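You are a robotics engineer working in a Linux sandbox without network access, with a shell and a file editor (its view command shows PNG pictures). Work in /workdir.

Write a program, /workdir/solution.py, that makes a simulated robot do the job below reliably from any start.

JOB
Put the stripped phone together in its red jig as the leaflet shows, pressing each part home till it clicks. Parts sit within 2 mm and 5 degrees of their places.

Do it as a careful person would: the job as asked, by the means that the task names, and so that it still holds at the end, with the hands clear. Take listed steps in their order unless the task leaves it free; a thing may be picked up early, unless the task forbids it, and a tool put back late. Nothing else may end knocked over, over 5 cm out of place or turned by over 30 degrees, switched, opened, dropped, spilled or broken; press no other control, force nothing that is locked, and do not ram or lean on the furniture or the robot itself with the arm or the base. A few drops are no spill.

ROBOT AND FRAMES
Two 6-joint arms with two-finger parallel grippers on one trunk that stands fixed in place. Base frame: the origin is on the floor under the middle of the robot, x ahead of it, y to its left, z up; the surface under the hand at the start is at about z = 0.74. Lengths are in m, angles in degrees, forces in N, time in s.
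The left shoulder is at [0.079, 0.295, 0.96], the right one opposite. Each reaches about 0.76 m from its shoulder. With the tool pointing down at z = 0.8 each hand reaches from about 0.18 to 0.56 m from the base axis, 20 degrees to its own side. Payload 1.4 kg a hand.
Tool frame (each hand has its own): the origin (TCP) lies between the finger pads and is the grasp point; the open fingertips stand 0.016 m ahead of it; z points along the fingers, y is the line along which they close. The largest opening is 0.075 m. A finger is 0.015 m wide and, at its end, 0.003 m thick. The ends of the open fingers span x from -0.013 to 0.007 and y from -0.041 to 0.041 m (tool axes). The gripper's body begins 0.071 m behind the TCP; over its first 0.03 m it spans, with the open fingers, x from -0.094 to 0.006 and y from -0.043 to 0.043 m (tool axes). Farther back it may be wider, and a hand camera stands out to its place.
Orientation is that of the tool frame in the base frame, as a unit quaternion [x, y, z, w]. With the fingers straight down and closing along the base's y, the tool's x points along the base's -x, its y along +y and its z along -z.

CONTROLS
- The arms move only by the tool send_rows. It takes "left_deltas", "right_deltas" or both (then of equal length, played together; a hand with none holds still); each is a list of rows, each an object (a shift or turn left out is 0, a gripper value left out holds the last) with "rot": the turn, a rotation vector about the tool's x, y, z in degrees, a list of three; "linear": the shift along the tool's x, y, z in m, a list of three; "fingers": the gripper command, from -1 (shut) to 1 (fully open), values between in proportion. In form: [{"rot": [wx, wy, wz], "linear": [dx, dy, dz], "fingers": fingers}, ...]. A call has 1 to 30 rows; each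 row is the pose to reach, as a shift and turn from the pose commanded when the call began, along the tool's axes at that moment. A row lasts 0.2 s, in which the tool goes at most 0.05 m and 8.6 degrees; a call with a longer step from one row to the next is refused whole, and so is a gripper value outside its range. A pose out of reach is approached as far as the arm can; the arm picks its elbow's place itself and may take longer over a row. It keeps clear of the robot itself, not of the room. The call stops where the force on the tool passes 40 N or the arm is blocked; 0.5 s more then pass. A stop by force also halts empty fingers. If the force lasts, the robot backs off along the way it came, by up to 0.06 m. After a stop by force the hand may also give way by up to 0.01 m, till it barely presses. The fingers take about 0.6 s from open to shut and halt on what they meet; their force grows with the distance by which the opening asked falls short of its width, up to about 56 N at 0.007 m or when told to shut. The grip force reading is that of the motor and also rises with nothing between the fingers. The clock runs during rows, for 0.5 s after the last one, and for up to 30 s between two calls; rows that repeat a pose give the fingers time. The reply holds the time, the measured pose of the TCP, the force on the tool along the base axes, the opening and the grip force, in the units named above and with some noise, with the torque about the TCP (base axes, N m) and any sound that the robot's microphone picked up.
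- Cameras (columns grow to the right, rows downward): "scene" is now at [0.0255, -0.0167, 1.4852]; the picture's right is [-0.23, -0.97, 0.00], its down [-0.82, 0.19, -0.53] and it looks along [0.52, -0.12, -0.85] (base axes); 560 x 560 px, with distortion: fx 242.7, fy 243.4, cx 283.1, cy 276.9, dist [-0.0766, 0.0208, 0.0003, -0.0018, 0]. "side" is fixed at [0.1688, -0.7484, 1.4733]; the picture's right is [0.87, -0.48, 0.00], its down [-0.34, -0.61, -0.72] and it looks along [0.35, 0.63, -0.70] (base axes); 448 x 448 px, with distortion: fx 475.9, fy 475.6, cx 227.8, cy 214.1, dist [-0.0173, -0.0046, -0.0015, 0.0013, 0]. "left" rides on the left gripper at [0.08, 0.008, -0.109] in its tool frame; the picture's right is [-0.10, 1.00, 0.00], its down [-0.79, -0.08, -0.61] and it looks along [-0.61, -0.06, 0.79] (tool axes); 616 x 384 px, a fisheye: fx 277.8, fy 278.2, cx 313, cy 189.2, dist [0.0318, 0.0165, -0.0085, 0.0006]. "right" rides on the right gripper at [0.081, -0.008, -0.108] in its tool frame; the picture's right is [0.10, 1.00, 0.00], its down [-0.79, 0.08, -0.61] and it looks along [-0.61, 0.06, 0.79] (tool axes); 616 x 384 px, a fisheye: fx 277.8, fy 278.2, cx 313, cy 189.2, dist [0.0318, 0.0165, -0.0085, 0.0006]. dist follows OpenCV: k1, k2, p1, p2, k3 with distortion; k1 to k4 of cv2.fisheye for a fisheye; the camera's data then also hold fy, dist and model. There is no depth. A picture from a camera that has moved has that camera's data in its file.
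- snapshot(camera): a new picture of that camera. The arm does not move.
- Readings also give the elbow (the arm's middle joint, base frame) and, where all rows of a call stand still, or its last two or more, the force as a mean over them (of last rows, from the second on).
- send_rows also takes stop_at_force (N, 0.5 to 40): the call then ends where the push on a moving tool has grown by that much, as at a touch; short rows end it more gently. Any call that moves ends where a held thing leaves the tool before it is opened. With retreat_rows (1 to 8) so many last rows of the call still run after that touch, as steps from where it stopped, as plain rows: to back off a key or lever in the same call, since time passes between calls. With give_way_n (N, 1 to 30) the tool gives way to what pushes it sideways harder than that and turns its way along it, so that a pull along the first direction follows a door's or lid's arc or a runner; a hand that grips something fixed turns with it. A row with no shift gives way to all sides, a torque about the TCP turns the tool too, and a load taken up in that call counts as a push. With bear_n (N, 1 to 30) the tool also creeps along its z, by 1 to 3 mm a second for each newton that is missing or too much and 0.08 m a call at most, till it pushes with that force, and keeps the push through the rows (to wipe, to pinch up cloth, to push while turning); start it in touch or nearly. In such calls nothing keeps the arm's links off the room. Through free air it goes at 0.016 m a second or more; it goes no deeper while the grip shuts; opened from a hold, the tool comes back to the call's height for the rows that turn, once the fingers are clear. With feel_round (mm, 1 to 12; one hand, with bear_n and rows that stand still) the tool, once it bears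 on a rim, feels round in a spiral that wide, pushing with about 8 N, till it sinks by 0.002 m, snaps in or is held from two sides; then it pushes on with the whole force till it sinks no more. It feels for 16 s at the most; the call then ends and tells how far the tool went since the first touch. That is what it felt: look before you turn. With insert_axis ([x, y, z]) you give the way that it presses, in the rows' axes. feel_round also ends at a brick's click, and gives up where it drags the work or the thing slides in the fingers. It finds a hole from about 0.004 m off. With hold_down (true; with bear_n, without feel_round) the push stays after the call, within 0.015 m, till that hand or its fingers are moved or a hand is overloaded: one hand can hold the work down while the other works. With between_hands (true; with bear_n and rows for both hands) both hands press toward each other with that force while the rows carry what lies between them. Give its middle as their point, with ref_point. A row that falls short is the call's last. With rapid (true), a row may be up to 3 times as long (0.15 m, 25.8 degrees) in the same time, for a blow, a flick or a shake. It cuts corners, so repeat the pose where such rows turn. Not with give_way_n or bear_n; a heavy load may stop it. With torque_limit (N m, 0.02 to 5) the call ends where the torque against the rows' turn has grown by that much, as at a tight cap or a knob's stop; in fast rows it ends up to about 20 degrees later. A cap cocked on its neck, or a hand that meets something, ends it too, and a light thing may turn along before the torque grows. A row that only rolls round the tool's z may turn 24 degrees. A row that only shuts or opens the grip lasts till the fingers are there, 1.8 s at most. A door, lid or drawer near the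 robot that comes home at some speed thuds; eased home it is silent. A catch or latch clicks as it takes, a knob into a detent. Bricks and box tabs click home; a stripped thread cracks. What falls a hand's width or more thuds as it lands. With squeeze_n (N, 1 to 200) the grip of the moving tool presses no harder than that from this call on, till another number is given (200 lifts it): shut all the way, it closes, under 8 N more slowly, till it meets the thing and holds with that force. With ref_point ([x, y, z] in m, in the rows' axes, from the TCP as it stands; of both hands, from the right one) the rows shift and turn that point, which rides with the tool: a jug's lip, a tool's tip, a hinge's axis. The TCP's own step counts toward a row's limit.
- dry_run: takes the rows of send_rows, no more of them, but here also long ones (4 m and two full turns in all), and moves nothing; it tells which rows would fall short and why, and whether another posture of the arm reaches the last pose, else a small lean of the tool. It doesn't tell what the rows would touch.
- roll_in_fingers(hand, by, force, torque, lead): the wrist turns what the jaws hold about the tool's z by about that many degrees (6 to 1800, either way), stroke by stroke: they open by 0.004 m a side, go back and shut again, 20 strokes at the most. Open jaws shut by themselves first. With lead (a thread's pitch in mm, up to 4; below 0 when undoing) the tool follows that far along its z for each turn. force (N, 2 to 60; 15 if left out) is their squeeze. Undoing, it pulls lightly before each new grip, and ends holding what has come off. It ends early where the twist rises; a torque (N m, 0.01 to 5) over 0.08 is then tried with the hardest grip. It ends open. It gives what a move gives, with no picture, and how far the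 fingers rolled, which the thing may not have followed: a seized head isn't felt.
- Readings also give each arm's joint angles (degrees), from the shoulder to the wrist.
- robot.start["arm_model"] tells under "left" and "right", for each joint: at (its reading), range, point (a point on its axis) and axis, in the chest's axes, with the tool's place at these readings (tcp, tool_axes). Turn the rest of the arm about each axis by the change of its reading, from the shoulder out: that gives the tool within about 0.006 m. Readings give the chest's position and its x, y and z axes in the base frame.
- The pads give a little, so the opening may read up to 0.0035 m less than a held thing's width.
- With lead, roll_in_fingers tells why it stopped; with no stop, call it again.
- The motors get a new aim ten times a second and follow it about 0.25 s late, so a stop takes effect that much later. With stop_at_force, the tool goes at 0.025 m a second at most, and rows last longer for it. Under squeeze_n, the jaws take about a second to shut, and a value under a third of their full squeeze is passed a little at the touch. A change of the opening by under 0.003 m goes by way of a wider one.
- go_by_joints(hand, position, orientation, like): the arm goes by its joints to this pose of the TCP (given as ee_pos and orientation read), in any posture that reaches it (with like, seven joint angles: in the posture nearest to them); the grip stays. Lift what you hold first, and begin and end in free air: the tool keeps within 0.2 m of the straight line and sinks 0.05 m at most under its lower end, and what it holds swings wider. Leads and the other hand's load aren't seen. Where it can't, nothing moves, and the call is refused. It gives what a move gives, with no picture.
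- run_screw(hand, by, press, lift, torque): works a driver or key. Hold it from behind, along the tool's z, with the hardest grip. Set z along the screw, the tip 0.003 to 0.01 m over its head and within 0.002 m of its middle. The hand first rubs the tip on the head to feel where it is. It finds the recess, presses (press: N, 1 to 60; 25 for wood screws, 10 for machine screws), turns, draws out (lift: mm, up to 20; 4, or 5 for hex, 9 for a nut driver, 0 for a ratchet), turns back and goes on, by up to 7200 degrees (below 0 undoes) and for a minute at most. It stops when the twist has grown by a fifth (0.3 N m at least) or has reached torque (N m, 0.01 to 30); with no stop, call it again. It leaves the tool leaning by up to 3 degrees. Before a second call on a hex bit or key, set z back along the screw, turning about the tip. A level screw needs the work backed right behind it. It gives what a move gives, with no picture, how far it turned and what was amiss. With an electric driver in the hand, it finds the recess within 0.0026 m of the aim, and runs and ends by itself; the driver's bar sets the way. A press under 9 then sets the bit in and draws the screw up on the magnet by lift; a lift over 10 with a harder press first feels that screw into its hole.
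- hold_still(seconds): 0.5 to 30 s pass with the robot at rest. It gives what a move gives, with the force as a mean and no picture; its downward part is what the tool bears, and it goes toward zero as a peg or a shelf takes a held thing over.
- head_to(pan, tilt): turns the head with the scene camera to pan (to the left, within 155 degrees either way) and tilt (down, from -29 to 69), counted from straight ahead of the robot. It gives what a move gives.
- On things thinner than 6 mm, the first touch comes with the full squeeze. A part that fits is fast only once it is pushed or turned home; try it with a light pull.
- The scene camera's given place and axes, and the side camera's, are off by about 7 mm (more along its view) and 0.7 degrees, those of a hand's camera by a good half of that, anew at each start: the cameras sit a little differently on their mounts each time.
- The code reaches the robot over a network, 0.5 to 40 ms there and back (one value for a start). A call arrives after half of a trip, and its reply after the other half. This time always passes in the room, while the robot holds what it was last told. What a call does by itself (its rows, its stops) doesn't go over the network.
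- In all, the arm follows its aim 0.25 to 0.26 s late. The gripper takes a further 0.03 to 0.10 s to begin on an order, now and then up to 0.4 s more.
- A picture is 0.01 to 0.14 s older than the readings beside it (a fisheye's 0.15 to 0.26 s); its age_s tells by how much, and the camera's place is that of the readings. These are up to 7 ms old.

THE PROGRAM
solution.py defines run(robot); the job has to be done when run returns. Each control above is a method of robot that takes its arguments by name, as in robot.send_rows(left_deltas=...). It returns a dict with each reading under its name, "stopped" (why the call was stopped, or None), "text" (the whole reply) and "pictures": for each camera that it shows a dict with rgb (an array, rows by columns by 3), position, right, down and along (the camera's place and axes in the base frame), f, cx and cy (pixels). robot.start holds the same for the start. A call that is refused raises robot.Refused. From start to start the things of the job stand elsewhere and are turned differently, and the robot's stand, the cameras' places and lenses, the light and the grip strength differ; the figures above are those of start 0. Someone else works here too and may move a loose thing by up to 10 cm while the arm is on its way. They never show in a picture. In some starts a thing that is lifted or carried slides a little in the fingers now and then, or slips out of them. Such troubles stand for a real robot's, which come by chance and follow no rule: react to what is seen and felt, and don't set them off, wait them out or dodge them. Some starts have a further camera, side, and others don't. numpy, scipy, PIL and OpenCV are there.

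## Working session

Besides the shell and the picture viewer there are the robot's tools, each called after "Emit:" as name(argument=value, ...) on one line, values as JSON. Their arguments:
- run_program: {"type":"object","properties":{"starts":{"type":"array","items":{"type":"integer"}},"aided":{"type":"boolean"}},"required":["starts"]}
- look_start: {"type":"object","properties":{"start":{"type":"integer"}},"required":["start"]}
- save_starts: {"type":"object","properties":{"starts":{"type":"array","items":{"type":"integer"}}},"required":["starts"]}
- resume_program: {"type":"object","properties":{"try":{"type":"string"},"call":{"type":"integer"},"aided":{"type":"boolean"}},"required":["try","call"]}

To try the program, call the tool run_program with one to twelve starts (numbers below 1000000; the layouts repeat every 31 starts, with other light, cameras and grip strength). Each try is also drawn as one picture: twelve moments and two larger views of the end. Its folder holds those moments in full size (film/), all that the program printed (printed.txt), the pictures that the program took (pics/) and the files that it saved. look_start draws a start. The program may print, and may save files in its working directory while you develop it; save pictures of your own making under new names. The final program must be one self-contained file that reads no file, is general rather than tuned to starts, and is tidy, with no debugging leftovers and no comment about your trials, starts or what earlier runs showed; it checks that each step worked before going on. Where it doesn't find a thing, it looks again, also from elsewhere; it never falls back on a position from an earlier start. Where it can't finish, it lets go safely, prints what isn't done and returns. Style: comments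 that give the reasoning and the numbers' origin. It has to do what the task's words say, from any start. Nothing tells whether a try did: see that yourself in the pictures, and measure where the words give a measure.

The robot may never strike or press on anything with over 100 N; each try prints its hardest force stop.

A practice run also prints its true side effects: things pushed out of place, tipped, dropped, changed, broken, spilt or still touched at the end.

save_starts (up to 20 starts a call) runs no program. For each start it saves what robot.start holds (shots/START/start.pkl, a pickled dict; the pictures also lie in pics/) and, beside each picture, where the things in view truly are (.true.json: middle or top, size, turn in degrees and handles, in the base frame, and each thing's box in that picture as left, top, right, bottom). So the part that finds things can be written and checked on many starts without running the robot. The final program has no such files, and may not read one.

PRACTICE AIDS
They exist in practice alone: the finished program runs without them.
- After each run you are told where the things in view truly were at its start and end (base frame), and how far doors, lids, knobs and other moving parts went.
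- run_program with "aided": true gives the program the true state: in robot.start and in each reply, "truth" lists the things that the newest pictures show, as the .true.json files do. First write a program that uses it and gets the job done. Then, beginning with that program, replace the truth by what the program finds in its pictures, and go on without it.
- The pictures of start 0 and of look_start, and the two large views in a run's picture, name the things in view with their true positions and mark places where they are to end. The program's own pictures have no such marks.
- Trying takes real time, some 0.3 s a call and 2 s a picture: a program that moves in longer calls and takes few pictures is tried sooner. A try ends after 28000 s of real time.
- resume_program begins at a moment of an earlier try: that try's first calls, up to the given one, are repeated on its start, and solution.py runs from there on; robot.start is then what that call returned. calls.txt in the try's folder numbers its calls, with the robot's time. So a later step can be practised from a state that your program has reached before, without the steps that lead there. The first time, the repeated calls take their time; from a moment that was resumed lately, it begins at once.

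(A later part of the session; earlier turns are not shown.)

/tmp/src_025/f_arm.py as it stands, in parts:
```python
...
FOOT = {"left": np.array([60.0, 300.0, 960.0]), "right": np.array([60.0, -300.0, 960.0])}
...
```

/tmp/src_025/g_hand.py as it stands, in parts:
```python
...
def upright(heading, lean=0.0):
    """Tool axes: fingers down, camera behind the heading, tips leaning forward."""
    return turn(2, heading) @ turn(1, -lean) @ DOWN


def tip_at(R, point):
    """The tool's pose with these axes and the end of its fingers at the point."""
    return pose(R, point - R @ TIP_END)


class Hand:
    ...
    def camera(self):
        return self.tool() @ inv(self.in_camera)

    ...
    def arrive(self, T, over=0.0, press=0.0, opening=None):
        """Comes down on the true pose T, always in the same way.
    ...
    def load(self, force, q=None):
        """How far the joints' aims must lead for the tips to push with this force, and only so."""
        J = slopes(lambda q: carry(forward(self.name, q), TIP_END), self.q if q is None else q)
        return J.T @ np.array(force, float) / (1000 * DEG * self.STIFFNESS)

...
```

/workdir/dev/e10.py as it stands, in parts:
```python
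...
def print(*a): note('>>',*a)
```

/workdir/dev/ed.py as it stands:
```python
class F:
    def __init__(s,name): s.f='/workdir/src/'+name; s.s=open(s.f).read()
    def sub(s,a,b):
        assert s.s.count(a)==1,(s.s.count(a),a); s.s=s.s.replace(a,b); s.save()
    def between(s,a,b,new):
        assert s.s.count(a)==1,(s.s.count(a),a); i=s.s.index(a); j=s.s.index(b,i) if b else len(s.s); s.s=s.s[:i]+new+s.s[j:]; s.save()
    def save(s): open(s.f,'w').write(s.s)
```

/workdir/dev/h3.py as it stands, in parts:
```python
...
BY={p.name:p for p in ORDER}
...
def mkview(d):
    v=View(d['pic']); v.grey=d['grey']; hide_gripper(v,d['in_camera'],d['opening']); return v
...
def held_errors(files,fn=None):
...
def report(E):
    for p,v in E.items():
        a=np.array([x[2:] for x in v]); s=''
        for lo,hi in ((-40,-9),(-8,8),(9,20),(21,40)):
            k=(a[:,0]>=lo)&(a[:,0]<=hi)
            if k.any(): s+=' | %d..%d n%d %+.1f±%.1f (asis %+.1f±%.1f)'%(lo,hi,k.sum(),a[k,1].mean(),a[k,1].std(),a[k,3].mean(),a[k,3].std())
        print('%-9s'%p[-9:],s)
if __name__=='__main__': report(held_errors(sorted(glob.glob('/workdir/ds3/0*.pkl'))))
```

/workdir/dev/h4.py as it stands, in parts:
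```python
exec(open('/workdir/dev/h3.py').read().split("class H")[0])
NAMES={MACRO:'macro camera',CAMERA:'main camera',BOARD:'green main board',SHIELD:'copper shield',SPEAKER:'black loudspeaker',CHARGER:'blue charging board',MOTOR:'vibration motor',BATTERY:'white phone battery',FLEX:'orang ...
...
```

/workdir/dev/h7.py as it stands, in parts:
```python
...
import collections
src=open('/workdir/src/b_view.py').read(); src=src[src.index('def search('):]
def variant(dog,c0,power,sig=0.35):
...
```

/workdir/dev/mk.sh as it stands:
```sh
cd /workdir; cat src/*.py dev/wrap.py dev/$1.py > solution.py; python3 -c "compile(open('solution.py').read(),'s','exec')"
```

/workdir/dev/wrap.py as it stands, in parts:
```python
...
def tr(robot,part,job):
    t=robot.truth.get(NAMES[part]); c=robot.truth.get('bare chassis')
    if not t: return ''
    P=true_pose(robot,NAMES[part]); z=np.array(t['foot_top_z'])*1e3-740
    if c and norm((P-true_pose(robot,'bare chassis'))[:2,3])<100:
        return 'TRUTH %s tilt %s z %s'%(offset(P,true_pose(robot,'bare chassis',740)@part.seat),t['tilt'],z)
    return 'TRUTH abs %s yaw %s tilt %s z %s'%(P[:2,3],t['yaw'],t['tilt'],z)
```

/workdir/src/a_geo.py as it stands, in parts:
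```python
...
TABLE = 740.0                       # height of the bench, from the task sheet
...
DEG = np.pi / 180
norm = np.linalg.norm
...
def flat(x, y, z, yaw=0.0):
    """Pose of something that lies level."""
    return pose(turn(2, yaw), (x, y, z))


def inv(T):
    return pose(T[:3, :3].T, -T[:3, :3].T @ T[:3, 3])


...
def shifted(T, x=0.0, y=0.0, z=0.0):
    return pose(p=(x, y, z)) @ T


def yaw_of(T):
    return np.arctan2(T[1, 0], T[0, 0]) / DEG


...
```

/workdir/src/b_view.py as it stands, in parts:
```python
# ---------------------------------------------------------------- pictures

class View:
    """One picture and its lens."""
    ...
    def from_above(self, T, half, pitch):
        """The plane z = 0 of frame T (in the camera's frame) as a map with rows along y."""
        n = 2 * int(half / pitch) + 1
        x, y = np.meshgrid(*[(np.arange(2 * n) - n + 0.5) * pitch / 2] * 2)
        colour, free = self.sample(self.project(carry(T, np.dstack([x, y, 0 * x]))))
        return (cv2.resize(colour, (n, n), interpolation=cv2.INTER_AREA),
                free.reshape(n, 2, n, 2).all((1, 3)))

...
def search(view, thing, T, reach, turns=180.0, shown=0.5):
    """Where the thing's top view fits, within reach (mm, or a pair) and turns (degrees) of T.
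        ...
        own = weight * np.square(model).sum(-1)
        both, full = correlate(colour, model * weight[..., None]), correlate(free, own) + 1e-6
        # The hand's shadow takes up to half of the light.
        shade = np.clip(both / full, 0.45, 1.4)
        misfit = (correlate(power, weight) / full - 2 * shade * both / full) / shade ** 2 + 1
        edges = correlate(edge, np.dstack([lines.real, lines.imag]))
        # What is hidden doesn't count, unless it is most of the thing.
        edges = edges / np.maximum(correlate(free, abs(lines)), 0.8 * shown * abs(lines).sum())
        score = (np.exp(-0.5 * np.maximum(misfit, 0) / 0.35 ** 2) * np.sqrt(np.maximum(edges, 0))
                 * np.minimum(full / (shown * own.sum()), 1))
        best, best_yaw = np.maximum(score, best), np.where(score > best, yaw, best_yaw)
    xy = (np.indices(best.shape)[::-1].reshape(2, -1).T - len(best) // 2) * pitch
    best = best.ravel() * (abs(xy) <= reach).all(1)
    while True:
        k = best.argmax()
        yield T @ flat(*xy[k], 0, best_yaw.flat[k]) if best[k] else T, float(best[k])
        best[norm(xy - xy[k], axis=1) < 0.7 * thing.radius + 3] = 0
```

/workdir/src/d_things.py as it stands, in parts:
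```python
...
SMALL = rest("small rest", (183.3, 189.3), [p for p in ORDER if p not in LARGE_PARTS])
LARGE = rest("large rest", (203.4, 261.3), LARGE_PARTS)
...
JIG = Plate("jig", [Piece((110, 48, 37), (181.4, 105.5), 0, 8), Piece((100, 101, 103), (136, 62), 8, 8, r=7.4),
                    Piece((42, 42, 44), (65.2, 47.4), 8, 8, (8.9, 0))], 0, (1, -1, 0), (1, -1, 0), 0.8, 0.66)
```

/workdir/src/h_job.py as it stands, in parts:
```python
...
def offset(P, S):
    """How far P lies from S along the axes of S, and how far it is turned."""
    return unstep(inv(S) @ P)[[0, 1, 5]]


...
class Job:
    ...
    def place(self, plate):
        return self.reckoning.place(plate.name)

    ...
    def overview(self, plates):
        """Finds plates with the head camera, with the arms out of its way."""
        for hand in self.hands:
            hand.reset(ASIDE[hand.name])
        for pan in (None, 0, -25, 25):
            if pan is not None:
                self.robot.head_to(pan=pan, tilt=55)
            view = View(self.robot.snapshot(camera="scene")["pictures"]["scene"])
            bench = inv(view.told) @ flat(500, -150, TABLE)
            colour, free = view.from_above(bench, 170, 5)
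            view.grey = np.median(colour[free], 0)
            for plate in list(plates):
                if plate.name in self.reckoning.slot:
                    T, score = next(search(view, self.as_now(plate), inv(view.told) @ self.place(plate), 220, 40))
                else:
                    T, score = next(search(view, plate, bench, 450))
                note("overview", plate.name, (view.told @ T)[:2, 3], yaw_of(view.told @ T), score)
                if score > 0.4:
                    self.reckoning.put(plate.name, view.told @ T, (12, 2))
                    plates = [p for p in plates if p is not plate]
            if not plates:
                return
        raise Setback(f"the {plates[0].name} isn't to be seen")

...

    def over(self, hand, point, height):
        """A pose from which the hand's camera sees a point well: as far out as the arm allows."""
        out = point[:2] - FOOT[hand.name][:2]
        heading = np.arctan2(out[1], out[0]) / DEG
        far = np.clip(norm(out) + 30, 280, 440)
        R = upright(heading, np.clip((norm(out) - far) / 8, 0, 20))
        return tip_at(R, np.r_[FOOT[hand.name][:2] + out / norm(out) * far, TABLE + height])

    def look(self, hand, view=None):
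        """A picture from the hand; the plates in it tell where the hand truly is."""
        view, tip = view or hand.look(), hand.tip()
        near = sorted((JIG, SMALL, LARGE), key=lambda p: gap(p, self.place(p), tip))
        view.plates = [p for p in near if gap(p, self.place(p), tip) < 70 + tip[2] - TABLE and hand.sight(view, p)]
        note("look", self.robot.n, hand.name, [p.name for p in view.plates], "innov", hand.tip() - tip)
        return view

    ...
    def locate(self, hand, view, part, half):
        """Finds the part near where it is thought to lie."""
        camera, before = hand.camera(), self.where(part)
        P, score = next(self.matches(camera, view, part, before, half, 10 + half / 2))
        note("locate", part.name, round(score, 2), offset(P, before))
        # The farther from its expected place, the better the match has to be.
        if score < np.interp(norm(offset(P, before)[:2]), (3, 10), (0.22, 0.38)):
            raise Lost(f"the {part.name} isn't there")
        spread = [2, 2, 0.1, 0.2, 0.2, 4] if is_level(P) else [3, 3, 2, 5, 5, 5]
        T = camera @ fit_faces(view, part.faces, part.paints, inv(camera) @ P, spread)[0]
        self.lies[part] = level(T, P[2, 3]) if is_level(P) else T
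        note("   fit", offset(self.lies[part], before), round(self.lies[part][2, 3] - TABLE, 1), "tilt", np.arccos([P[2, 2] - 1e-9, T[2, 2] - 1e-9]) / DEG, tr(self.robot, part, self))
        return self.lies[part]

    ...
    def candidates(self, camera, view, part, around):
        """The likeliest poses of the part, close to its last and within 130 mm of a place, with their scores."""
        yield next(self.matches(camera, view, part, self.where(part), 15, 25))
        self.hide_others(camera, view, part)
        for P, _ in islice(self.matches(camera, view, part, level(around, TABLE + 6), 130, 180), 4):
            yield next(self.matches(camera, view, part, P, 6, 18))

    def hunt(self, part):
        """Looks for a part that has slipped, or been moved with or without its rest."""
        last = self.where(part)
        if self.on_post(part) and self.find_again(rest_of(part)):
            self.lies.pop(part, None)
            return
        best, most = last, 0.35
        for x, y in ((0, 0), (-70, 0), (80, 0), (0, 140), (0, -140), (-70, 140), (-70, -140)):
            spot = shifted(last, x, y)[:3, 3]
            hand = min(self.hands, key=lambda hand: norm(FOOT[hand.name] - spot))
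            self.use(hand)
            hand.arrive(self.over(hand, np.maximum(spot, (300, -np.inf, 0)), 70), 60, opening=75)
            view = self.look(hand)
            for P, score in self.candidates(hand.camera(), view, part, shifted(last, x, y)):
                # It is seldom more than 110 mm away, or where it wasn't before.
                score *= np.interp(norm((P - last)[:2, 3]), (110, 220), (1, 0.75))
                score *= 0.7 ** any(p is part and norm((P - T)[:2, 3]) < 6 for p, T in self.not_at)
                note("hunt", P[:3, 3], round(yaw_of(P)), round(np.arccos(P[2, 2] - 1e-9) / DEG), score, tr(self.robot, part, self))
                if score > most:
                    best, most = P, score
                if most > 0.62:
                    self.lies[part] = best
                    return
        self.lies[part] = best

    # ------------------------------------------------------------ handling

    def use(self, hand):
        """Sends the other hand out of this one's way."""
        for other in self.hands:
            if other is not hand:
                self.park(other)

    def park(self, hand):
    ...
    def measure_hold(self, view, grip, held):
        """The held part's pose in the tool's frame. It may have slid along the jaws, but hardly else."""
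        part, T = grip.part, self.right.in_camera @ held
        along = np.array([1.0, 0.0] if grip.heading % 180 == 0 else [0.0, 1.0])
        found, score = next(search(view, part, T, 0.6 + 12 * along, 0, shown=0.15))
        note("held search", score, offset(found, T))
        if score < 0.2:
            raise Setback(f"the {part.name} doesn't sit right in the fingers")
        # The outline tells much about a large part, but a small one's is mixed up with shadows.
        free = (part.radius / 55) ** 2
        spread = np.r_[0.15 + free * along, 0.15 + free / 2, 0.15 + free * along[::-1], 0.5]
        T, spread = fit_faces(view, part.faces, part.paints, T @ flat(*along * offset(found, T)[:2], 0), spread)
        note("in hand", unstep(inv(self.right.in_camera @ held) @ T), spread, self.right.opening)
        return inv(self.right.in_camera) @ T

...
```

```bash
cd /workdir; python3 - <<'E'
exec(open('/workdir/dev/ed.py').read())
f=F('b_view.py')
f.sub('''np.sqrt(np.maximum(edges, 0))''','''np.maximum(edges, 0)''')
E
cat > dev/h8.py <<'E'
exec(open('/workdir/dev/h3.py').read().split("if __name__")[0])
S=collections.defaultdict(list); files=sorted(glob.glob('/workdir/ds3/0*.pkl'))
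if sys.argv[1]=='held':
    def note(*a):
        if a[0]=='held search': S[0].append(a[1])
    src=open('/workdir/src/h_job.py').read().replace('if score < 0.2:','if score < 0.0:'); exec(src)
    report(held_errors(files)); print(np.sort(S[0])[:15])
elif sys.argv[1]=='locate':
    for f in files:
        for d in pickle.load(open(f,'rb')):
            if d['kind']!='locate' or not d['truth'][0]: continue
            p=BY[d['part']]; v=mkview(d)
            g=search(v,p,inv(d['camera'])@d['before'],d['half'],10+d['half']/2); T,s=next(g); T2,s2=next(g)
            S[p.name].append((s,s2,norm(offset(d['camera']@T,d['before'])[:2]),d['half']))
    for p,a in S.items():
        a=np.array(a); o=a[a[:,0].argsort()]
        print('%-8s'%p[-8:],len(a),'low',' '.join('%d(%.0f,h%d)'%(100*x[0],x[2],x[3]) for x in o[:5]),'med %d'%(100*np.median(a[:,0])),'2nd',(np.sort(a[:,1])[::-1][:4]*100).astype(int))
else:
    for d in sorted(glob.glob('/workdir/runs/02[235]_start*')):
        try: L=load(d.split('/')[-1])
        except Exception: continue
        r=next(r for t,r,c in L if c and c[0]=='snapshot' and c[1]['camera']=='scene'); del L
        view=View(r['pictures']['scene']); bench=inv(view.told)@flat(500,-150,TABLE); colour,free=view.from_above(bench,170,5); view.grey=np.median(colour[free],0)
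        s=''
        for pl in (JIG,SMALL,LARGE):
            g=search(view,pl,bench,450); s+=' %d/%d'%(100*next(g)[1],100*next(g)[1])
        print(d[14:].replace('_start','_'),s,end=';',flush=True)
E
export OMP_NUM_THREADS=1 OPENBLAS_NUM_THREADS=1; (python3 dev/h8.py scene > /tmp/h0.txt 2>&1 &); python3 dev/h8.py held; python3 dev/h8.py locate; cat /tmp/h0.txt
```

```text
ro camera  | -8..8 n15 +0.6±0.5 (asis +0.3±1.5) | 9..20 n15 +0.6±0.5 (asis +0.9±1.6)
in camera  | -8..8 n10 +0.6±0.4 (asis +0.2±0.6) | 9..20 n4 +0.5±0.3 (asis +1.0±0.7) | 21..40 n10 -0.9±0.8 (asis -0.2±1.3)
ain board  | -8..8 n13 +0.0±0.6 (asis +0.2±0.7) | 9..20 n10 -0.6±0.6 (asis +0.5±0.6) | 21..40 n13 -0.5±1.3 (asis -0.0±1.2)
er shield  | -8..8 n7 -0.7±0.7 (asis -0.1±0.3) | 9..20 n12 +0.5±0.9 (asis -0.4±0.9) | 21..40 n5 +0.9±0.3 (asis -0.4±0.7)
udspeaker  | -8..8 n9 +0.7±0.4 (asis +0.4±0.9) | 9..20 n11 +0.2±0.4 (asis +0.8±0.7)
ing board  | -8..8 n12 -0.4±0.7 (asis -0.1±0.8) | 9..20 n6 -0.3±0.4 (asis +0.1±0.5)
ion motor  | -8..8 n19 +0.1±0.4 (asis +0.0±0.5)
battery    | -40..-9 n2 -0.6±0.0 (asis -0.9±0.0) | -8..8 n17 +0.6±0.6 (asis +0.8±0.8) | 21..40 n4 -1.0±0.6 (asis -0.2±0.5)
lex strip  | -40..-9 n5 +0.0±0.3 (asis +3.2±2.1) | -8..8 n13 +0.5±0.5 (asis +0.5±0.8) | 21..40 n2 +0.5±0.4 (asis +2.4±0.3)
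ard cover  | -40..-9 n7 +0.7±0.4 (asis -0.1±0.9) | -8..8 n7 -0.1±1.3 (asis +0.3±0.2) | 9..20 n4 -0.3±0.4 (asis +0.8±0.6)
ner frame  | -40..-9 n2 -0.3±0.0 (asis -1.2±0.1) | -8..8 n19 -0.1±0.5 (asis -0.1±1.0)
ack panel  | -40..-9 n4 +0.1±0.8 (asis +0.0±1.5) | -8..8 n6 +0.2±0.4 (asis +0.5±1.2) | 9..20 n4 +0.1±0.1 (asis +1.1±0.7) | 21..40 n5 +0.6±0.5 (asis -1.5±1.4)
ens bezel  | -8..8 n11 +0.9±0.5 (asis +0.6±1.0) | 9..20 n9 +0.7±0.6 (asis +0.6±0.7)
[0.18 0.19 0.21 0.21 0.23 0.24 0.26 0.27 0.27 0.27 0.28 0.28 0.28 0.3  0.3 ]
o camera 41 low 47(0,h25) 47(7,h25) 49(1,h8) 50(1,h25) 50(4,h6) med 54 2nd [4 4 4 3]
n camera 38 low 6(11,h25) 42(4,h25) 44(3,h25) 45(1,h6) 45(0,h8) med 52 2nd [18 13 12 12]
in board 38 low 2(9,h25) 43(4,h8) 48(1,h8) 48(1,h8) 48(0,h6) med 55 2nd [12 11 11 11]
r shield 45 low 40(1,h25) 41(2,h25) 42(2,h25) 42(15,h25) 43(2,h25) med 64 2nd [8 8 7 7]
dspeaker 27 low 66(0,h25) 67(0,h25) 68(0,h25) 69(0,h25) 69(0,h25) med 73 2nd [16 15 14 14]
ng board 28 low 2(27,h25) 47(0,h25) 53(8,h25) 54(0,h8) 54(1,h8) med 58 2nd [14 14 14 13]
on motor 27 low 58(1,h8) 58(0,h8) 60(1,h8) 60(1,h6) 61(3,h8) med 66 2nd [3 3 2 2]
battery  20 low 64(1,h25) 71(1,h8) 71(0,h8) 71(0,h8) 72(1,h6) med 75 2nd [19 11 11  8]
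ex strip 20 low 53(1,h8) 53(0,h8) 53(1,h6) 54(1,h8) 57(1,h25) med 62 2nd [1 0 0 0]
rd cover 25 low 57(1,h8) 58(1,h8) 58(0,h8) 60(1,h8) 61(1,h8) med 66 2nd [12 10  9  8]
er frame 22 low 52(0,h25) 52(0,h25) 53(0,h25) 56(0,h25) 57(0,h25) med 74 2nd [0 0 0 0]
ck panel 19 low 34(2,h25) 49(0,h25) 57(2,h25) 61(2,h25) 62(0,h25) med 73 2nd [0 0 0 0]
ns bezel 29 low 46(0,h25) 47(2,h25) 51(2,h25) 55(0,h25) 56(1,h25) med 65 2nd [26 20 18 18]
022_1  81/10 55/20 55/21;022_14  80/11 52/19 51/26;022_17  78/10 53/19 52/21;022_2  79/12 55/21 52/24;022_20  79/9 56/17 51/28;022_25  78/10 54/20 50/24;022_3  81/10 50/21 53/24;
```

```bash
cd /workdir; pkill -f h8.py; python3 - <<'E'
exec(open('/workdir/dev/ed.py').read())
f=F('h_job.py')
f.sub('if score > 0.4:','if score > 0.34:')
f.sub('(3, 10), (0.22, 0.38)','(3, 10), (0.18, 0.3)')
f.sub('if score < 0.2:','if score < 0.1:')
f.between('''    def over(self, hand, point, height):''','''    def look(self, hand, view=None):''','''    def over(self, hand, point, height, side=0):
        """A pose from which the hand's camera sees a point well: as far out as the arm allows.

        With a side given, 1 or -1, the wrist may roll that way, which takes the camera 170 mm farther.
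        """
        foot = FOOT[hand.name][:2]
        out = point[:2] - foot
        heading = np.arctan2(out[1], out[0]) / DEG
        if side and norm(out) > 440:
            R = upright(heading + 90 * side)
            return tip_at(R, np.r_[foot + out * min(1, 485 / norm(out)) - 30 * R[:2, 0], TABLE + height])
        far = np.clip(norm(out) + 30, 280, 440)
        R = upright(heading, np.clip((norm(out) - far) / 8, 0, 20))
        return tip_at(R, np.r_[foot + out / norm(out) * far, TABLE + height])

''')
f.between('''        best, most = last, 0.35''','''    # ------------------------------------------------------------ handling''','''        best, most = last, 0.2
        # Beyond the rests stand other people's things, so the hands look there from this side.
        low, high = (300, self.place(LARGE)[1, 3] - 90, 0), (600, self.place(SMALL)[1, 3] + 90, np.inf)
        for k, (x, y) in enumerate(((0, 0), (60, 0), (-70, 0), (0, 120), (0, -120), (-70, 140), (-70, -140))):
            around = shifted(last, x, y)
            hand = min(self.hands, key=lambda hand: norm(FOOT[hand.name] - around[:3, 3]))
            self.use(hand)
            hand.arrive(self.over(hand, np.clip(around[:3, 3], low, high), 70, (-1) ** k), 60, opening=75)
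            view = self.look(hand)
            for P, score in self.candidates(hand.camera(), view, part, around):
                # It mostly lies close by, seldom over 110 mm away or where it wasn't before.
                score *= np.interp(norm((P - last)[:2, 3]), (15, 40, 110, 220), (1.15, 1, 1, 0.75))
                score *= 0.6 ** any(p is part and norm((P - T)[:2, 3]) < 6 for p, T in self.not_at)
                note("hunt", P[:3, 3], round(yaw_of(P)), round(np.arccos(P[2, 2] - 1e-9) / DEG), score, tr(self.robot, part, self))
                if score > most:
                    best, most = P, score
            # The part itself mostly scores over 0.5, other things seldom over 0.45.
            if most > 0.62 - 0.04 * k:
                break
        self.lies[part] = best

''')
E
sed -n '/def hunt/,/handling/p' src/h_job.py | head -12; sh dev/mk.sh e7
```

```text
    def hunt(self, part):
        """Looks for a part that has slipped, or been moved with or without its rest."""
        last = self.where(part)
        if self.on_post(part) and self.find_again(rest_of(part)):
            self.lies.pop(part, None)
            return
        best, most = last, 0.2
        # Beyond the rests stand other people's things, so the hands look there from this side.
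        low, high = (300, self.place(LARGE)[1, 3] - 90, 0), (600, self.place(SMALL)[1, 3] + 90, np.inf)
        for k, (x, y) in enumerate(((0, 0), (60, 0), (-70, 0), (0, 120), (0, -120), (-70, 140), (-70, -140))):
            around = shifted(last, x, y)
            hand = min(self.hands, key=lambda hand: norm(FOOT[hand.name] - around[:3, 3]))
```

Emit:
run_program(starts=[33,37,40,45,56,58,61,43,38,46], aided=true)

```text
start 33: the program ran to its end; ended at 1224 s after 490 calls; force stops 0; side effects: none; picture: runs/026_start33/film.png
truly, at the start (base frame, m): green main board middle [0.502, 0.131, 0.755], turned -57.0 degrees; copper shield middle [0.623, 0.061, 0.754], turned -57.0 degrees; vibration motor middle [0.457, 0.102, 0.755], turned -57.0 degrees; blue charging board middle [0.569, 0.027, 0.754], turned -57.0 degrees; black loudspeaker middle [0.556, 0.166, 0.755], turned -57.0 degrees; white phone battery middle [0.433, -0.4, 0.755], turned -111.0 degrees; orange flex strip middle [0.395, -0.499, 0.754], turned -111.0 degrees; black board cover middle [0.588, 0.113, 0.756], turned -57.0 degrees; silver inner frame middle [0.497, -0.481, 0.756], turned -111.0 degrees; grey back panel middle [0.586, -0.515, 0.754], turned -111.0 degrees; twin lens bezel middle [0.536, 0.079, 0.754], turned -57.0 degrees; bare chassis middle [0.528, -0.19, 0.75], turned -90.0 degrees; small parts rest middle [0.543, 0.083, 0.746], turned -57.0 degrees; orange plug middle [0.429, 0.473, 0.745], turned -90.0 degrees
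truly, at the end (base frame, m): green main board middle [0.536, -0.145, 0.752], turned -90.0 degrees; copper shield middle [0.54, -0.139, 0.754], turned -91.0 degrees; blue charging board middle [0.524, -0.244, 0.752], turned -90.0 degrees; black loudspeaker middle [0.545, -0.244, 0.753], turned -90.0 degrees; white phone battery middle [0.528, -0.199, 0.753], turned -90.0 degrees; orange flex strip middle [0.525, -0.199, 0.754], turned -90.0 degrees; black board cover middle [0.528, -0.145, 0.754], turned -90.0 degrees; silver inner frame middle [0.528, -0.19, 0.754], turned -90.0 degrees; grey back panel middle [0.528, -0.19, 0.758], turned -90.0 degrees; twin lens bezel middle [0.51, -0.142, 0.76], turned -90.0 degrees; orange plug middle [0.429, 0.473, 0.745], turned -90.0 degrees; bare chassis middle [0.528, -0.19, 0.75], turned -90.0 degrees; large parts rest middle [0.495, -0.478, 0.746], turned -110.0 degrees; small parts rest middle [0.533, 0.091, 0.746], turned -57.0 degrees
Setback: the main board isn't there.
Setback: the right arm stopped: stopped in row 2 (right hand): the held thing left the tool; the commanded pose is now the measured one.
All parts have clicked home.

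start 37: the program ran to its end; ended at 2226 s after 541 calls; force stops 0; side effects: none; picture: runs/026_start37/film.png
truly, at the start (base frame, m): main camera middle [0.47, 0.137, 0.755], turned -77.0 degrees; macro camera middle [0.484, 0.077, 0.755], turned -77.0 degrees; green main board middle [0.508, 0.21, 0.755], turned -77.0 degrees; copper shield middle [0.599, 0.103, 0.754], turned -77.0 degrees; blue charging board middle [0.537, 0.089, 0.754], turned -77.0 degrees; black loudspeaker middle [0.571, 0.224, 0.755], turned -77.0 degrees; white phone battery middle [0.422, -0.272, 0.755], turned -98.0 degrees; orange flex strip middle [0.407, -0.376, 0.754], turned -98.0 degrees; black board cover middle [0.583, 0.163, 0.756], turned -77.0 degrees; silver inner frame middle [0.502, -0.336, 0.756], turned -98.0 degrees; grey back panel middle [0.597, -0.35, 0.754], turned -98.0 degrees; twin lens bezel middle [0.522, 0.149, 0.754], turned -77.0 degrees; bare chassis middle [0.478, -0.09, 0.75], turned -90.0 degrees; small parts rest middle [0.53, 0.151, 0.746], turned -77.0 degrees; orange plug middle [0.379, 0.573, 0.745], turned -90.0 degrees; large parts rest middle [0.506, -0.336, 0.746], turned -98.0 degrees
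truly, at the end (base frame, m): main camera middle [0.46, -0.034, 0.753], turned -90.0 degrees; macro camera middle [0.46, -0.05, 0.753], turned -90.0 degrees; green main board middle [0.486, -0.045, 0.752], turned -90.0 degrees; copper shield middle [0.49, -0.039, 0.754], turned -90.0 degrees; vibration motor middle [0.441, 0.203, 0.755], turned -78.0 degrees; blue charging board middle [0.465, -0.113, 0.759], turned 101.0 degrees; black loudspeaker middle [0.495, -0.144, 0.753], turned -90.0 degrees; white phone battery middle [0.422, -0.272, 0.755], turned -98.0 degrees; orange flex strip middle [0.407, -0.376, 0.754], turned -98.0 degrees; black board cover middle [0.567, 0.165, 0.756], turned -78.0 degrees; silver inner frame middle [0.502, -0.336, 0.756], turned -98.0 degrees; grey back panel middle [0.597, -0.35, 0.754], turned -98.0 degrees; twin lens bezel middle [0.506, 0.154, 0.754], turned -78.0 degrees; large parts rest middle [0.506, -0.336, 0.746], turned -98.0 degrees; orange plug middle [0.379, 0.573, 0.745], turned -90.0 degrees; small parts rest middle [0.514, 0.155, 0.746], turned -78.0 degrees
Setback: the right arm stopped: stopped in row 15 (right hand): the held thing left the tool; the commanded pose is now the measured one.
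Setback: the charging board isn't there.
Setback: the charging board isn't there.
Setback: the charging board isn't there.
Setback: the charging board isn't there.
Setback: the charging board isn't there.
Setback: the charging board isn't there.
Setback: the charging board isn't there.
Setback: the charging board isn't there.
Setback: the charging board isn't there.
Setback: the charging board isn't there.
Setback: the charging board isn't there.
Setback: the charging board isn't there.
Setback: the charging board isn't there.
Setback: the charging board isn't there.
Not fitted: charging board, vibration motor, battery, flex strip, board cover, inner frame, back panel, lens bezel

start 40: the program ran to its end; ended at 1024 s after 445 calls; force stops 0; side effects: none; picture: runs/026_start40/film.png
truly, at the start (base frame, m): main camera middle [0.432, -0.025, 0.755], turned -79.0 degrees; green main board middle [0.473, 0.046, 0.755], turned -79.0 degrees; copper shield middle [0.559, -0.064, 0.754], turned -79.0 degrees; blue charging board middle [0.496, -0.075, 0.754], turned -79.0 degrees; black loudspeaker middle [0.536, 0.058, 0.755], turned -79.0 degrees; white phone battery middle [0.422, -0.41, 0.755], turned -114.0 degrees; orange flex strip middle [0.379, -0.507, 0.754], turned -114.0 degrees; black board cover middle [0.546, -0.003, 0.756], turned -79.0 degrees; silver inner frame middle [0.482, -0.493, 0.756], turned -114.0 degrees; grey back panel middle [0.569, -0.532, 0.754], turned -114.0 degrees; twin lens bezel middle [0.485, -0.015, 0.754], turned -79.0 degrees; small parts rest middle [0.493, -0.013, 0.746], turned -79.0 degrees; bare chassis middle [0.478, -0.24, 0.75], turned -90.0 degrees; orange plug middle [0.379,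 0.423, 0.745], turned -90.0 degrees
truly, at the end (base frame, m): main camera middle [0.46, -0.184, 0.753], turned -90.0 degrees; macro camera middle [0.46, -0.2, 0.753], turned -91.0 degrees; green main board middle [0.486, -0.195, 0.752], turned -90.0 degrees; copper shield middle [0.49, -0.189, 0.754], turned -91.0 degrees; vibration motor middle [0.457, -0.294, 0.752], turned -91.0 degrees; blue charging board middle [0.474, -0.294, 0.752], turned -90.0 degrees; black loudspeaker middle [0.495, -0.294, 0.753], turned -90.0 degrees; white phone battery middle [0.478, -0.249, 0.753], turned -90.0 degrees; orange flex strip middle [0.475, -0.249, 0.754], turned -90.0 degrees; black board cover middle [0.478, -0.195, 0.754], turned -91.0 degrees; silver inner frame middle [0.478, -0.24, 0.754], turned -90.0 degrees; grey back panel middle [0.478, -0.24, 0.758], turned -90.0 degrees; twin lens bezel middle [0.459, -0.192, 0.76], turned -91.0 degrees; orange plug middle [0.379, 0.423, 0.745], turned -90.0 degrees; bare chassis middle [0.478, -0.24, 0.75], turned -90.0 degrees; large parts rest middle [0.483, -0.487, 0.746], turned -112.0 degrees
Setback: the fingers missed the lens bezel.
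All parts have clicked home.

start 45: the program ran to its end; ended at 1099 s after 466 calls; force stops 0; side effects: none; picture: runs/026_start45/film.png
truly, at the start (base frame, m): main camera middle [0.446, 0.053, 0.755], turned -74.0 degrees; green main board middle [0.481, 0.127, 0.755], turned -74.0 degrees; copper shield middle [0.576, 0.025, 0.754], turned -74.0 degrees; vibration motor middle [0.429, 0.113, 0.755], turned -74.0 degrees; blue charging board middle [0.514, 0.008, 0.754], turned -74.0 degrees; black loudspeaker middle [0.543, 0.144, 0.755], turned -74.0 degrees; white phone battery middle [0.519, -0.308, 0.755], turned -116.0 degrees; orange flex strip middle [0.471, -0.403, 0.754], turned -116.0 degrees; black board cover middle [0.557, 0.084, 0.756], turned -74.0 degrees; silver inner frame middle [0.574, -0.394, 0.756], turned -116.0 degrees; grey back panel middle [0.66, -0.437, 0.754], turned -116.0 degrees; twin lens bezel middle [0.498, 0.068, 0.754], turned -74.0 degrees; small parts rest middle [0.505, 0.07, 0.746], turned -74.0 degrees; large parts rest middle [0.578, -0.396, 0.746], turned -116.0 degrees; orange plug middle [0.479, 0.523, 0.745], turned -90.0 degrees
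truly, at the end (base frame, m): main camera middle [0.56, -0.084, 0.753], turned -93.0 degrees; macro camera middle [0.56, -0.1, 0.753], turned -90.0 degrees; green main board middle [0.586, -0.095, 0.752], turned -90.0 degrees; copper shield middle [0.358, -0.088, 0.741], turned -104.0 degrees; vibration motor middle [0.415, 0.117, 0.755], turned -74.0 degrees; blue charging board middle [0.5, 0.012, 0.754], turned -74.0 degrees; black loudspeaker middle [0.528, 0.149, 0.755], turned -74.0 degrees; white phone battery middle [0.519, -0.308, 0.755], turned -116.0 degrees; orange flex strip middle [0.471, -0.403, 0.754], turned -116.0 degrees; black board cover middle [0.543, 0.089, 0.756], turned -74.0 degrees; silver inner frame middle [0.574, -0.394, 0.756], turned -116.0 degrees; grey back panel middle [0.66, -0.437, 0.754], turned -116.0 degrees; twin lens bezel middle [0.483, 0.072, 0.754], turned -74.0 degrees; orange plug middle [0.479, 0.523, 0.745], turned -90.0 degrees; large parts rest middle [0.578, -0.396, 0.746], turned -116.0 degrees; bare chassis middle [0.578, -0.14, 0.75], turned -90.0 degrees
Setback: the right arm stopped: stopped in row 15 (right hand): the held thing left the tool; the commanded pose is now the measured one.
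Setback: the fingers missed the copper shield.
Setback: the fingers missed the copper shield.
Not fitted: copper shield, loudspeaker, charging board, vibration motor, battery, flex strip, board cover, inner frame, back panel, lens bezel

start 56: the program ran to its end; ended at 1311 s after 528 calls; force stops 0; side effects: none; picture: runs/026_start56/film.png
truly, at the start (base frame, m): main camera middle [0.465, 0.055, 0.755], turned -60.0 degrees; green main board middle [0.481, 0.136, 0.755], turned -60.0 degrees; copper shield middle [0.598, 0.06, 0.754], turned -60.0 degrees; blue charging board middle [0.543, 0.028, 0.754], turned -60.0 degrees; black loudspeaker middle [0.536, 0.168, 0.755], turned -60.0 degrees; white phone battery middle [0.582, -0.336, 0.755], turned -99.0 degrees; orange flex strip middle [0.566, -0.441, 0.754], turned -99.0 degrees; black board cover middle [0.565, 0.113, 0.756], turned -60.0 degrees; silver inner frame middle [0.661, -0.401, 0.756], turned -99.0 degrees; grey back panel middle [0.756, -0.415, 0.754], turned -99.0 degrees; twin lens bezel middle [0.512, 0.082, 0.754], turned -60.0 degrees; small parts rest middle [0.519, 0.086, 0.746], turned -60.0 degrees; bare chassis middle [0.578, -0.14, 0.75], turned -90.0 degrees
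truly, at the end (base frame, m): main camera middle [0.56, -0.084, 0.753], turned -90.0 degrees; green main board middle [0.586, -0.095, 0.752], turned -89.0 degrees; copper shield middle [0.59, -0.089, 0.754], turned -90.0 degrees; blue charging board middle [0.574, -0.194, 0.752], turned -90.0 degrees; black loudspeaker middle [0.595, -0.194, 0.753], turned -90.0 degrees; white phone battery middle [0.578, -0.149, 0.753], turned -90.0 degrees; orange flex strip middle [0.575, -0.149, 0.754], turned -91.0 degrees; black board cover middle [0.578, -0.095, 0.754], turned -91.0 degrees; silver inner frame middle [0.578, -0.14, 0.754], turned -91.0 degrees; grey back panel middle [0.578, -0.14, 0.758], turned -90.0 degrees; twin lens bezel middle [0.56, -0.092, 0.76], turned -90.0 degrees; orange plug middle [0.479, 0.523, 0.745], turned -90.0 degrees; small parts rest middle [0.509, 0.099, 0.746], turned -60.0 degrees; bare chassis middle [0.578, -0.14, 0.75], turned -90.0 degrees; large parts rest middle [0.649, -0.403, 0.746], turned -99.0 degrees
Setback: the vibration motor isn't there.
All parts have clicked home.

start 58: the program ran to its end; ended at 988 s after 399 calls; force stops 0; side effects: none; picture: runs/026_start58/film.png
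truly, at the start (base frame, m): main camera middle [0.472, 0.081, 0.755], turned -103.0 degrees; macro camera middle [0.458, 0.021, 0.755], turned -103.0 degrees; green main board middle [0.538, 0.13, 0.755], turned -103.0 degrees; copper shield middle [0.573, -0.005, 0.754], turned -103.0 degrees; blue charging board middle [0.511, 0.009, 0.754], turned -103.0 degrees; black loudspeaker middle [0.6, 0.116, 0.755], turned -103.0 degrees; white phone battery middle [0.421, -0.345, 0.755], turned -107.0 degrees; orange flex strip middle [0.389, -0.446, 0.754], turned -107.0 degrees; black board cover middle [0.585, 0.056, 0.756], turned -103.0 degrees; silver inner frame middle [0.489, -0.421, 0.756], turned -107.0 degrees; grey back panel middle [0.581, -0.449, 0.754], turned -107.0 degrees; twin lens bezel middle [0.524, 0.069, 0.754], turned -103.0 degrees; bare chassis middle [0.478, -0.19, 0.75], turned -90.0 degrees; small parts rest middle [0.532, 0.068, 0.746], turned -103.0 degrees; orange plug middle [0.379, 0.473, 0.745], turned -90.0 degrees; large parts rest middle [0.493, -0.422, 0.746], turned -107.0 degrees
truly, at the end (base frame, m): main camera middle [0.46, -0.134, 0.753], turned -91.0 degrees; green main board middle [0.486, -0.145, 0.752], turned -91.0 degrees; copper shield middle [0.49, -0.139, 0.754], turned -91.0 degrees; blue charging board middle [0.474, -0.244, 0.752], turned -91.0 degrees; black loudspeaker middle [0.495, -0.244, 0.753], turned -90.0 degrees; white phone battery middle [0.478, -0.199, 0.753], turned -90.0 degrees; orange flex strip middle [0.475, -0.199, 0.754], turned -90.0 degrees; black board cover middle [0.478, -0.145, 0.754], turned -91.0 degrees; silver inner frame middle [0.478, -0.19, 0.754], turned -90.0 degrees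; grey back panel middle [0.478, -0.19, 0.758], turned -90.0 degrees; twin lens bezel middle [0.46, -0.142, 0.76], turned -90.0 degrees; orange plug middle [0.379, 0.473, 0.745], turned -90.0 degrees; large parts rest middle [0.473, -0.421, 0.746], turned -106.0 degrees; bare chassis middle [0.478, -0.19, 0.75], turned -90.0 degrees; small parts rest middle [0.525, 0.069, 0.746], turned -103.0 degrees; phone leaflet middle [0.767, -0.247, 0.873], turned -91.0 degrees
All parts have clicked home.

start 61: the program ran to its end; ended at 1046 s after 417 calls; force stops 0; side effects: none; picture: runs/026_start61/film.png
truly, at the start (base frame, m): main camera middle [0.52, 0.147, 0.755], turned -110.0 degrees; macro camera middle [0.499, 0.088, 0.755], turned -110.0 degrees; green main board middle [0.593, 0.186, 0.755], turned -110.0 degrees; copper shield middle [0.61, 0.047, 0.754], turned -110.0 degrees; vibration motor middle [0.542, 0.205, 0.755], turned -110.0 degrees; blue charging board middle [0.55, 0.07, 0.754], turned -110.0 degrees; black loudspeaker middle [0.653, 0.164, 0.755], turned -110.0 degrees; white phone battery middle [0.331, -0.415, 0.755], turned -64.0 degrees; orange flex strip middle [0.377, -0.51, 0.754], turned -64.0 degrees; black board cover middle [0.629, 0.106, 0.756], turned -110.0 degrees; silver inner frame middle [0.433, -0.423, 0.756], turned -64.0 degrees; grey back panel middle [0.52, -0.382, 0.754], turned -64.0 degrees; twin lens bezel middle [0.571, 0.128, 0.754], turned -110.0 degrees; large parts rest middle [0.437, -0.422, 0.746], turned -64.0 degrees; microscope head middle [0.51, -0.72, 0.818], turned -90.0 degrees; small parts rest middle [0.579, 0.125, 0.746], turned -110.0 degrees
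truly, at the end (base frame, m): main camera middle [0.46, -0.084, 0.753], turned -89.0 degrees; macro camera middle [0.46, -0.1, 0.753], turned -90.0 degrees; green main board middle [0.486, -0.095, 0.752], turned -90.0 degrees; copper shield middle [0.49, -0.089, 0.754], turned -90.0 degrees; vibration motor middle [0.458, -0.194, 0.752], turned -88.0 degrees; blue charging board middle [0.475, -0.194, 0.752], turned -90.0 degrees; black loudspeaker middle [0.495, -0.194, 0.753], turned -90.0 degrees; white phone battery middle [0.478, -0.149, 0.753], turned -89.0 degrees; orange flex strip middle [0.475, -0.149, 0.754], turned -90.0 degrees; black board cover middle [0.478, -0.095, 0.754], turned -90.0 degrees; silver inner frame middle [0.478, -0.14, 0.754], turned -90.0 degrees; grey back panel middle [0.478, -0.14, 0.758], turned -90.0 degrees; twin lens bezel middle [0.46, -0.092, 0.76], turned -90.0 degrees; large parts rest middle [0.437, -0.422, 0.746], turned -64.0 degrees; orange plug middle [0.379, 0.523, 0.745], turned -90.0 degrees; bare chassis middle [0.478, -0.14, 0.75], turned -90.0 degrees
Setback: the right arm stopped: stopped in row 9 (right hand): the held thing left the tool; the commanded pose is now the measured one.
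All parts have clicked home.

start 43: the program ran to its end; ended at 1091 s after 459 calls; force stops 0; side effects: none; picture: runs/026_start43/film.png
truly, at the start (base frame, m): main camera middle [0.464, 0.12, 0.755], turned -119.0 degrees; macro camera middle [0.434, 0.065, 0.755], turned -119.0 degrees; green main board middle [0.542, 0.148, 0.755], turned -119.0 degrees; copper shield middle [0.538, 0.008, 0.754], turned -119.0 degrees; blue charging board middle [0.482, 0.039, 0.754], turned -119.0 degrees; black loudspeaker middle [0.598, 0.117, 0.755], turned -119.0 degrees; white phone battery middle [0.477, -0.328, 0.755], turned -123.0 degrees; orange flex strip middle [0.418, -0.417, 0.754], turned -123.0 degrees; black board cover middle [0.566, 0.064, 0.756], turned -119.0 degrees; silver inner frame middle [0.521, -0.42, 0.756], turned -123.0 degrees; grey back panel middle [0.601, -0.473, 0.754], turned -123.0 degrees; twin lens bezel middle [0.512, 0.094, 0.754], turned -119.0 degrees; bare chassis middle [0.478, -0.14, 0.75], turned -90.0 degrees; small parts rest middle [0.519, 0.09, 0.746], turned -119.0 degrees; orange plug middle [0.379, 0.523, 0.745], turned -90.0 degrees
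truly, at the end (base frame, m): green main board middle [0.486, -0.095, 0.752], turned -90.0 degrees; copper shield middle [0.49, -0.089, 0.754], turned -90.0 degrees; blue charging board middle [0.474, -0.194, 0.752], turned -90.0 degrees; black loudspeaker middle [0.495, -0.194, 0.753], turned -90.0 degrees; white phone battery middle [0.478, -0.149, 0.753], turned -90.0 degrees; orange flex strip middle [0.475, -0.149, 0.754], turned -90.0 degrees; black board cover middle [0.478, -0.095, 0.754], turned -91.0 degrees; silver inner frame middle [0.478, -0.14, 0.754], turned -90.0 degrees; grey back panel middle [0.478, -0.14, 0.758], turned -91.0 degrees; twin lens bezel middle [0.461, -0.092, 0.76], turned -90.0 degrees; orange plug middle [0.379, 0.523, 0.745], turned -90.0 degrees; large parts rest middle [0.52, -0.422, 0.746], turned -126.0 degrees; bare chassis middle [0.478, -0.14, 0.75], turned -90.0 degrees; small parts rest middle [0.519, 0.09, 0.746], turned -119.0 degrees; microscope head middle [0.51, -0.72, 0.818], turned -90.0 degrees
All parts have clicked home.

start 38: the program ran to its end; ended at 1040 s after 406 calls; force stops 0; side effects: none; picture: runs/026_start38/film.png
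truly, at the start (base frame, m): main camera middle [0.464, 0.139, 0.755], turned -94.0 degrees; macro camera middle [0.46, 0.077, 0.755], turned -94.0 degrees; green main board middle [0.522, 0.197, 0.755], turned -94.0 degrees; copper shield middle [0.578, 0.069, 0.754], turned -94.0 degrees; vibration motor middle [0.469, 0.201, 0.755], turned -94.0 degrees; blue charging board middle [0.514, 0.074, 0.754], turned -94.0 degrees; black loudspeaker middle [0.586, 0.193, 0.755], turned -94.0 degrees; white phone battery middle [0.37, -0.358, 0.755], turned -85.0 degrees; orange flex strip middle [0.379, -0.464, 0.754], turned -85.0 degrees; black board cover middle [0.58, 0.131, 0.756], turned -94.0 degrees; silver inner frame middle [0.462, -0.403, 0.756], turned -85.0 degrees; grey back panel middle [0.558, -0.395, 0.754], turned -85.0 degrees; twin lens bezel middle [0.518, 0.135, 0.754], turned -94.0 degrees; small parts rest middle [0.526, 0.135, 0.746], turned -94.0 degrees; bare chassis middle [0.528, -0.14, 0.75], turned -90.0 degrees; orange plug middle [0.429, 0.523, 0.745], turned -90.0 degrees
truly, at the end (base frame, m): main camera middle [0.51, -0.084, 0.753], turned -90.0 degrees; macro camera middle [0.51, -0.1, 0.753], turned -90.0 degrees; green main board middle [0.536, -0.095, 0.752], turned -90.0 degrees; copper shield middle [0.54, -0.089, 0.754], turned -91.0 degrees; vibration motor middle [0.507, -0.194, 0.752], turned -92.0 degrees; blue charging board middle [0.524, -0.194, 0.752], turned -90.0 degrees; black loudspeaker middle [0.545, -0.194, 0.753], turned -90.0 degrees; white phone battery middle [0.528, -0.149, 0.753], turned -90.0 degrees; black board cover middle [0.528, -0.095, 0.754], turned -90.0 degrees; silver inner frame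 middle [0.528, -0.14, 0.754], turned -90.0 degrees; grey back panel middle [0.528, -0.14, 0.758], turned -90.0 degrees; twin lens bezel middle [0.509, -0.092, 0.76], turned -90.0 degrees; large parts rest middle [0.466, -0.402, 0.746], turned -85.0 degrees; orange plug middle [0.429, 0.523, 0.745], turned -90.0 degrees; bare chassis middle [0.528, -0.14, 0.75], turned -90.0 degrees; small parts rest middle [0.513, 0.131, 0.746], turned -96.0 degrees
Setback: the copper shield isn't there.
All parts have clicked home.

start 46: the program ran to its end; ended at 992 s after 411 calls; force stops 0; side effects: none; picture: runs/026_start46/film.png
truly, at the start (base frame, m): main camera middle [0.452, 0.096, 0.755], turned -124.0 degrees; macro camera middle [0.417, 0.045, 0.755], turned -124.0 degrees; green main board middle [0.532, 0.117, 0.755], turned -124.0 degrees; copper shield middle [0.515, -0.021, 0.754], turned -124.0 degrees; vibration motor middle [0.487, 0.148, 0.755], turned -124.0 degrees; blue charging board middle [0.462, 0.015, 0.754], turned -124.0 degrees; black loudspeaker middle [0.585, 0.081, 0.755], turned -124.0 degrees; white phone battery middle [0.427, -0.456, 0.755], turned -64.0 degrees; orange flex strip middle [0.474, -0.551, 0.754], turned -64.0 degrees; black board cover middle [0.548, 0.031, 0.756], turned -124.0 degrees; silver inner frame middle [0.529, -0.464, 0.756], turned -64.0 degrees; grey back panel middle [0.615, -0.422, 0.754], turned -64.0 degrees; twin lens bezel middle [0.497, 0.066, 0.754], turned -124.0 degrees; small parts rest middle [0.503, 0.061, 0.746], turned -124.0 degrees; large parts rest middle [0.533, -0.462, 0.746], turned -64.0 degrees; bare chassis middle [0.478, -0.19, 0.75], turned -90.0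 degrees
truly, at the end (base frame, m): main camera middle [0.46, -0.134, 0.753], turned -90.0 degrees; macro camera middle [0.46, -0.15, 0.753], turned -90.0 degrees; green main board middle [0.486, -0.145, 0.752], turned -89.0 degrees; copper shield middle [0.49, -0.139, 0.754], turned -90.0 degrees; vibration motor middle [0.458, -0.244, 0.752], turned -90.0 degrees; blue charging board middle [0.475, -0.244, 0.752], turned -90.0 degrees; black loudspeaker middle [0.495, -0.244, 0.753], turned -90.0 degrees; white phone battery middle [0.478, -0.199, 0.753], turned -90.0 degrees; orange flex strip middle [0.475, -0.199, 0.754], turned -90.0 degrees; black board cover middle [0.478, -0.145, 0.754], turned -90.0 degrees; silver inner frame middle [0.478, -0.19, 0.754], turned -90.0 degrees; grey back panel middle [0.478, -0.19, 0.758], turned -90.0 degrees; twin lens bezel middle [0.46, -0.142, 0.76], turned -90.0 degrees; bare chassis middle [0.478, -0.19, 0.75], turned -90.0 degrees; large parts rest middle [0.528, -0.461, 0.746], turned -62.0 degrees; small parts rest middle [0.499, 0.067, 0.746], turned -124.0 degrees
All parts have clicked home.
```

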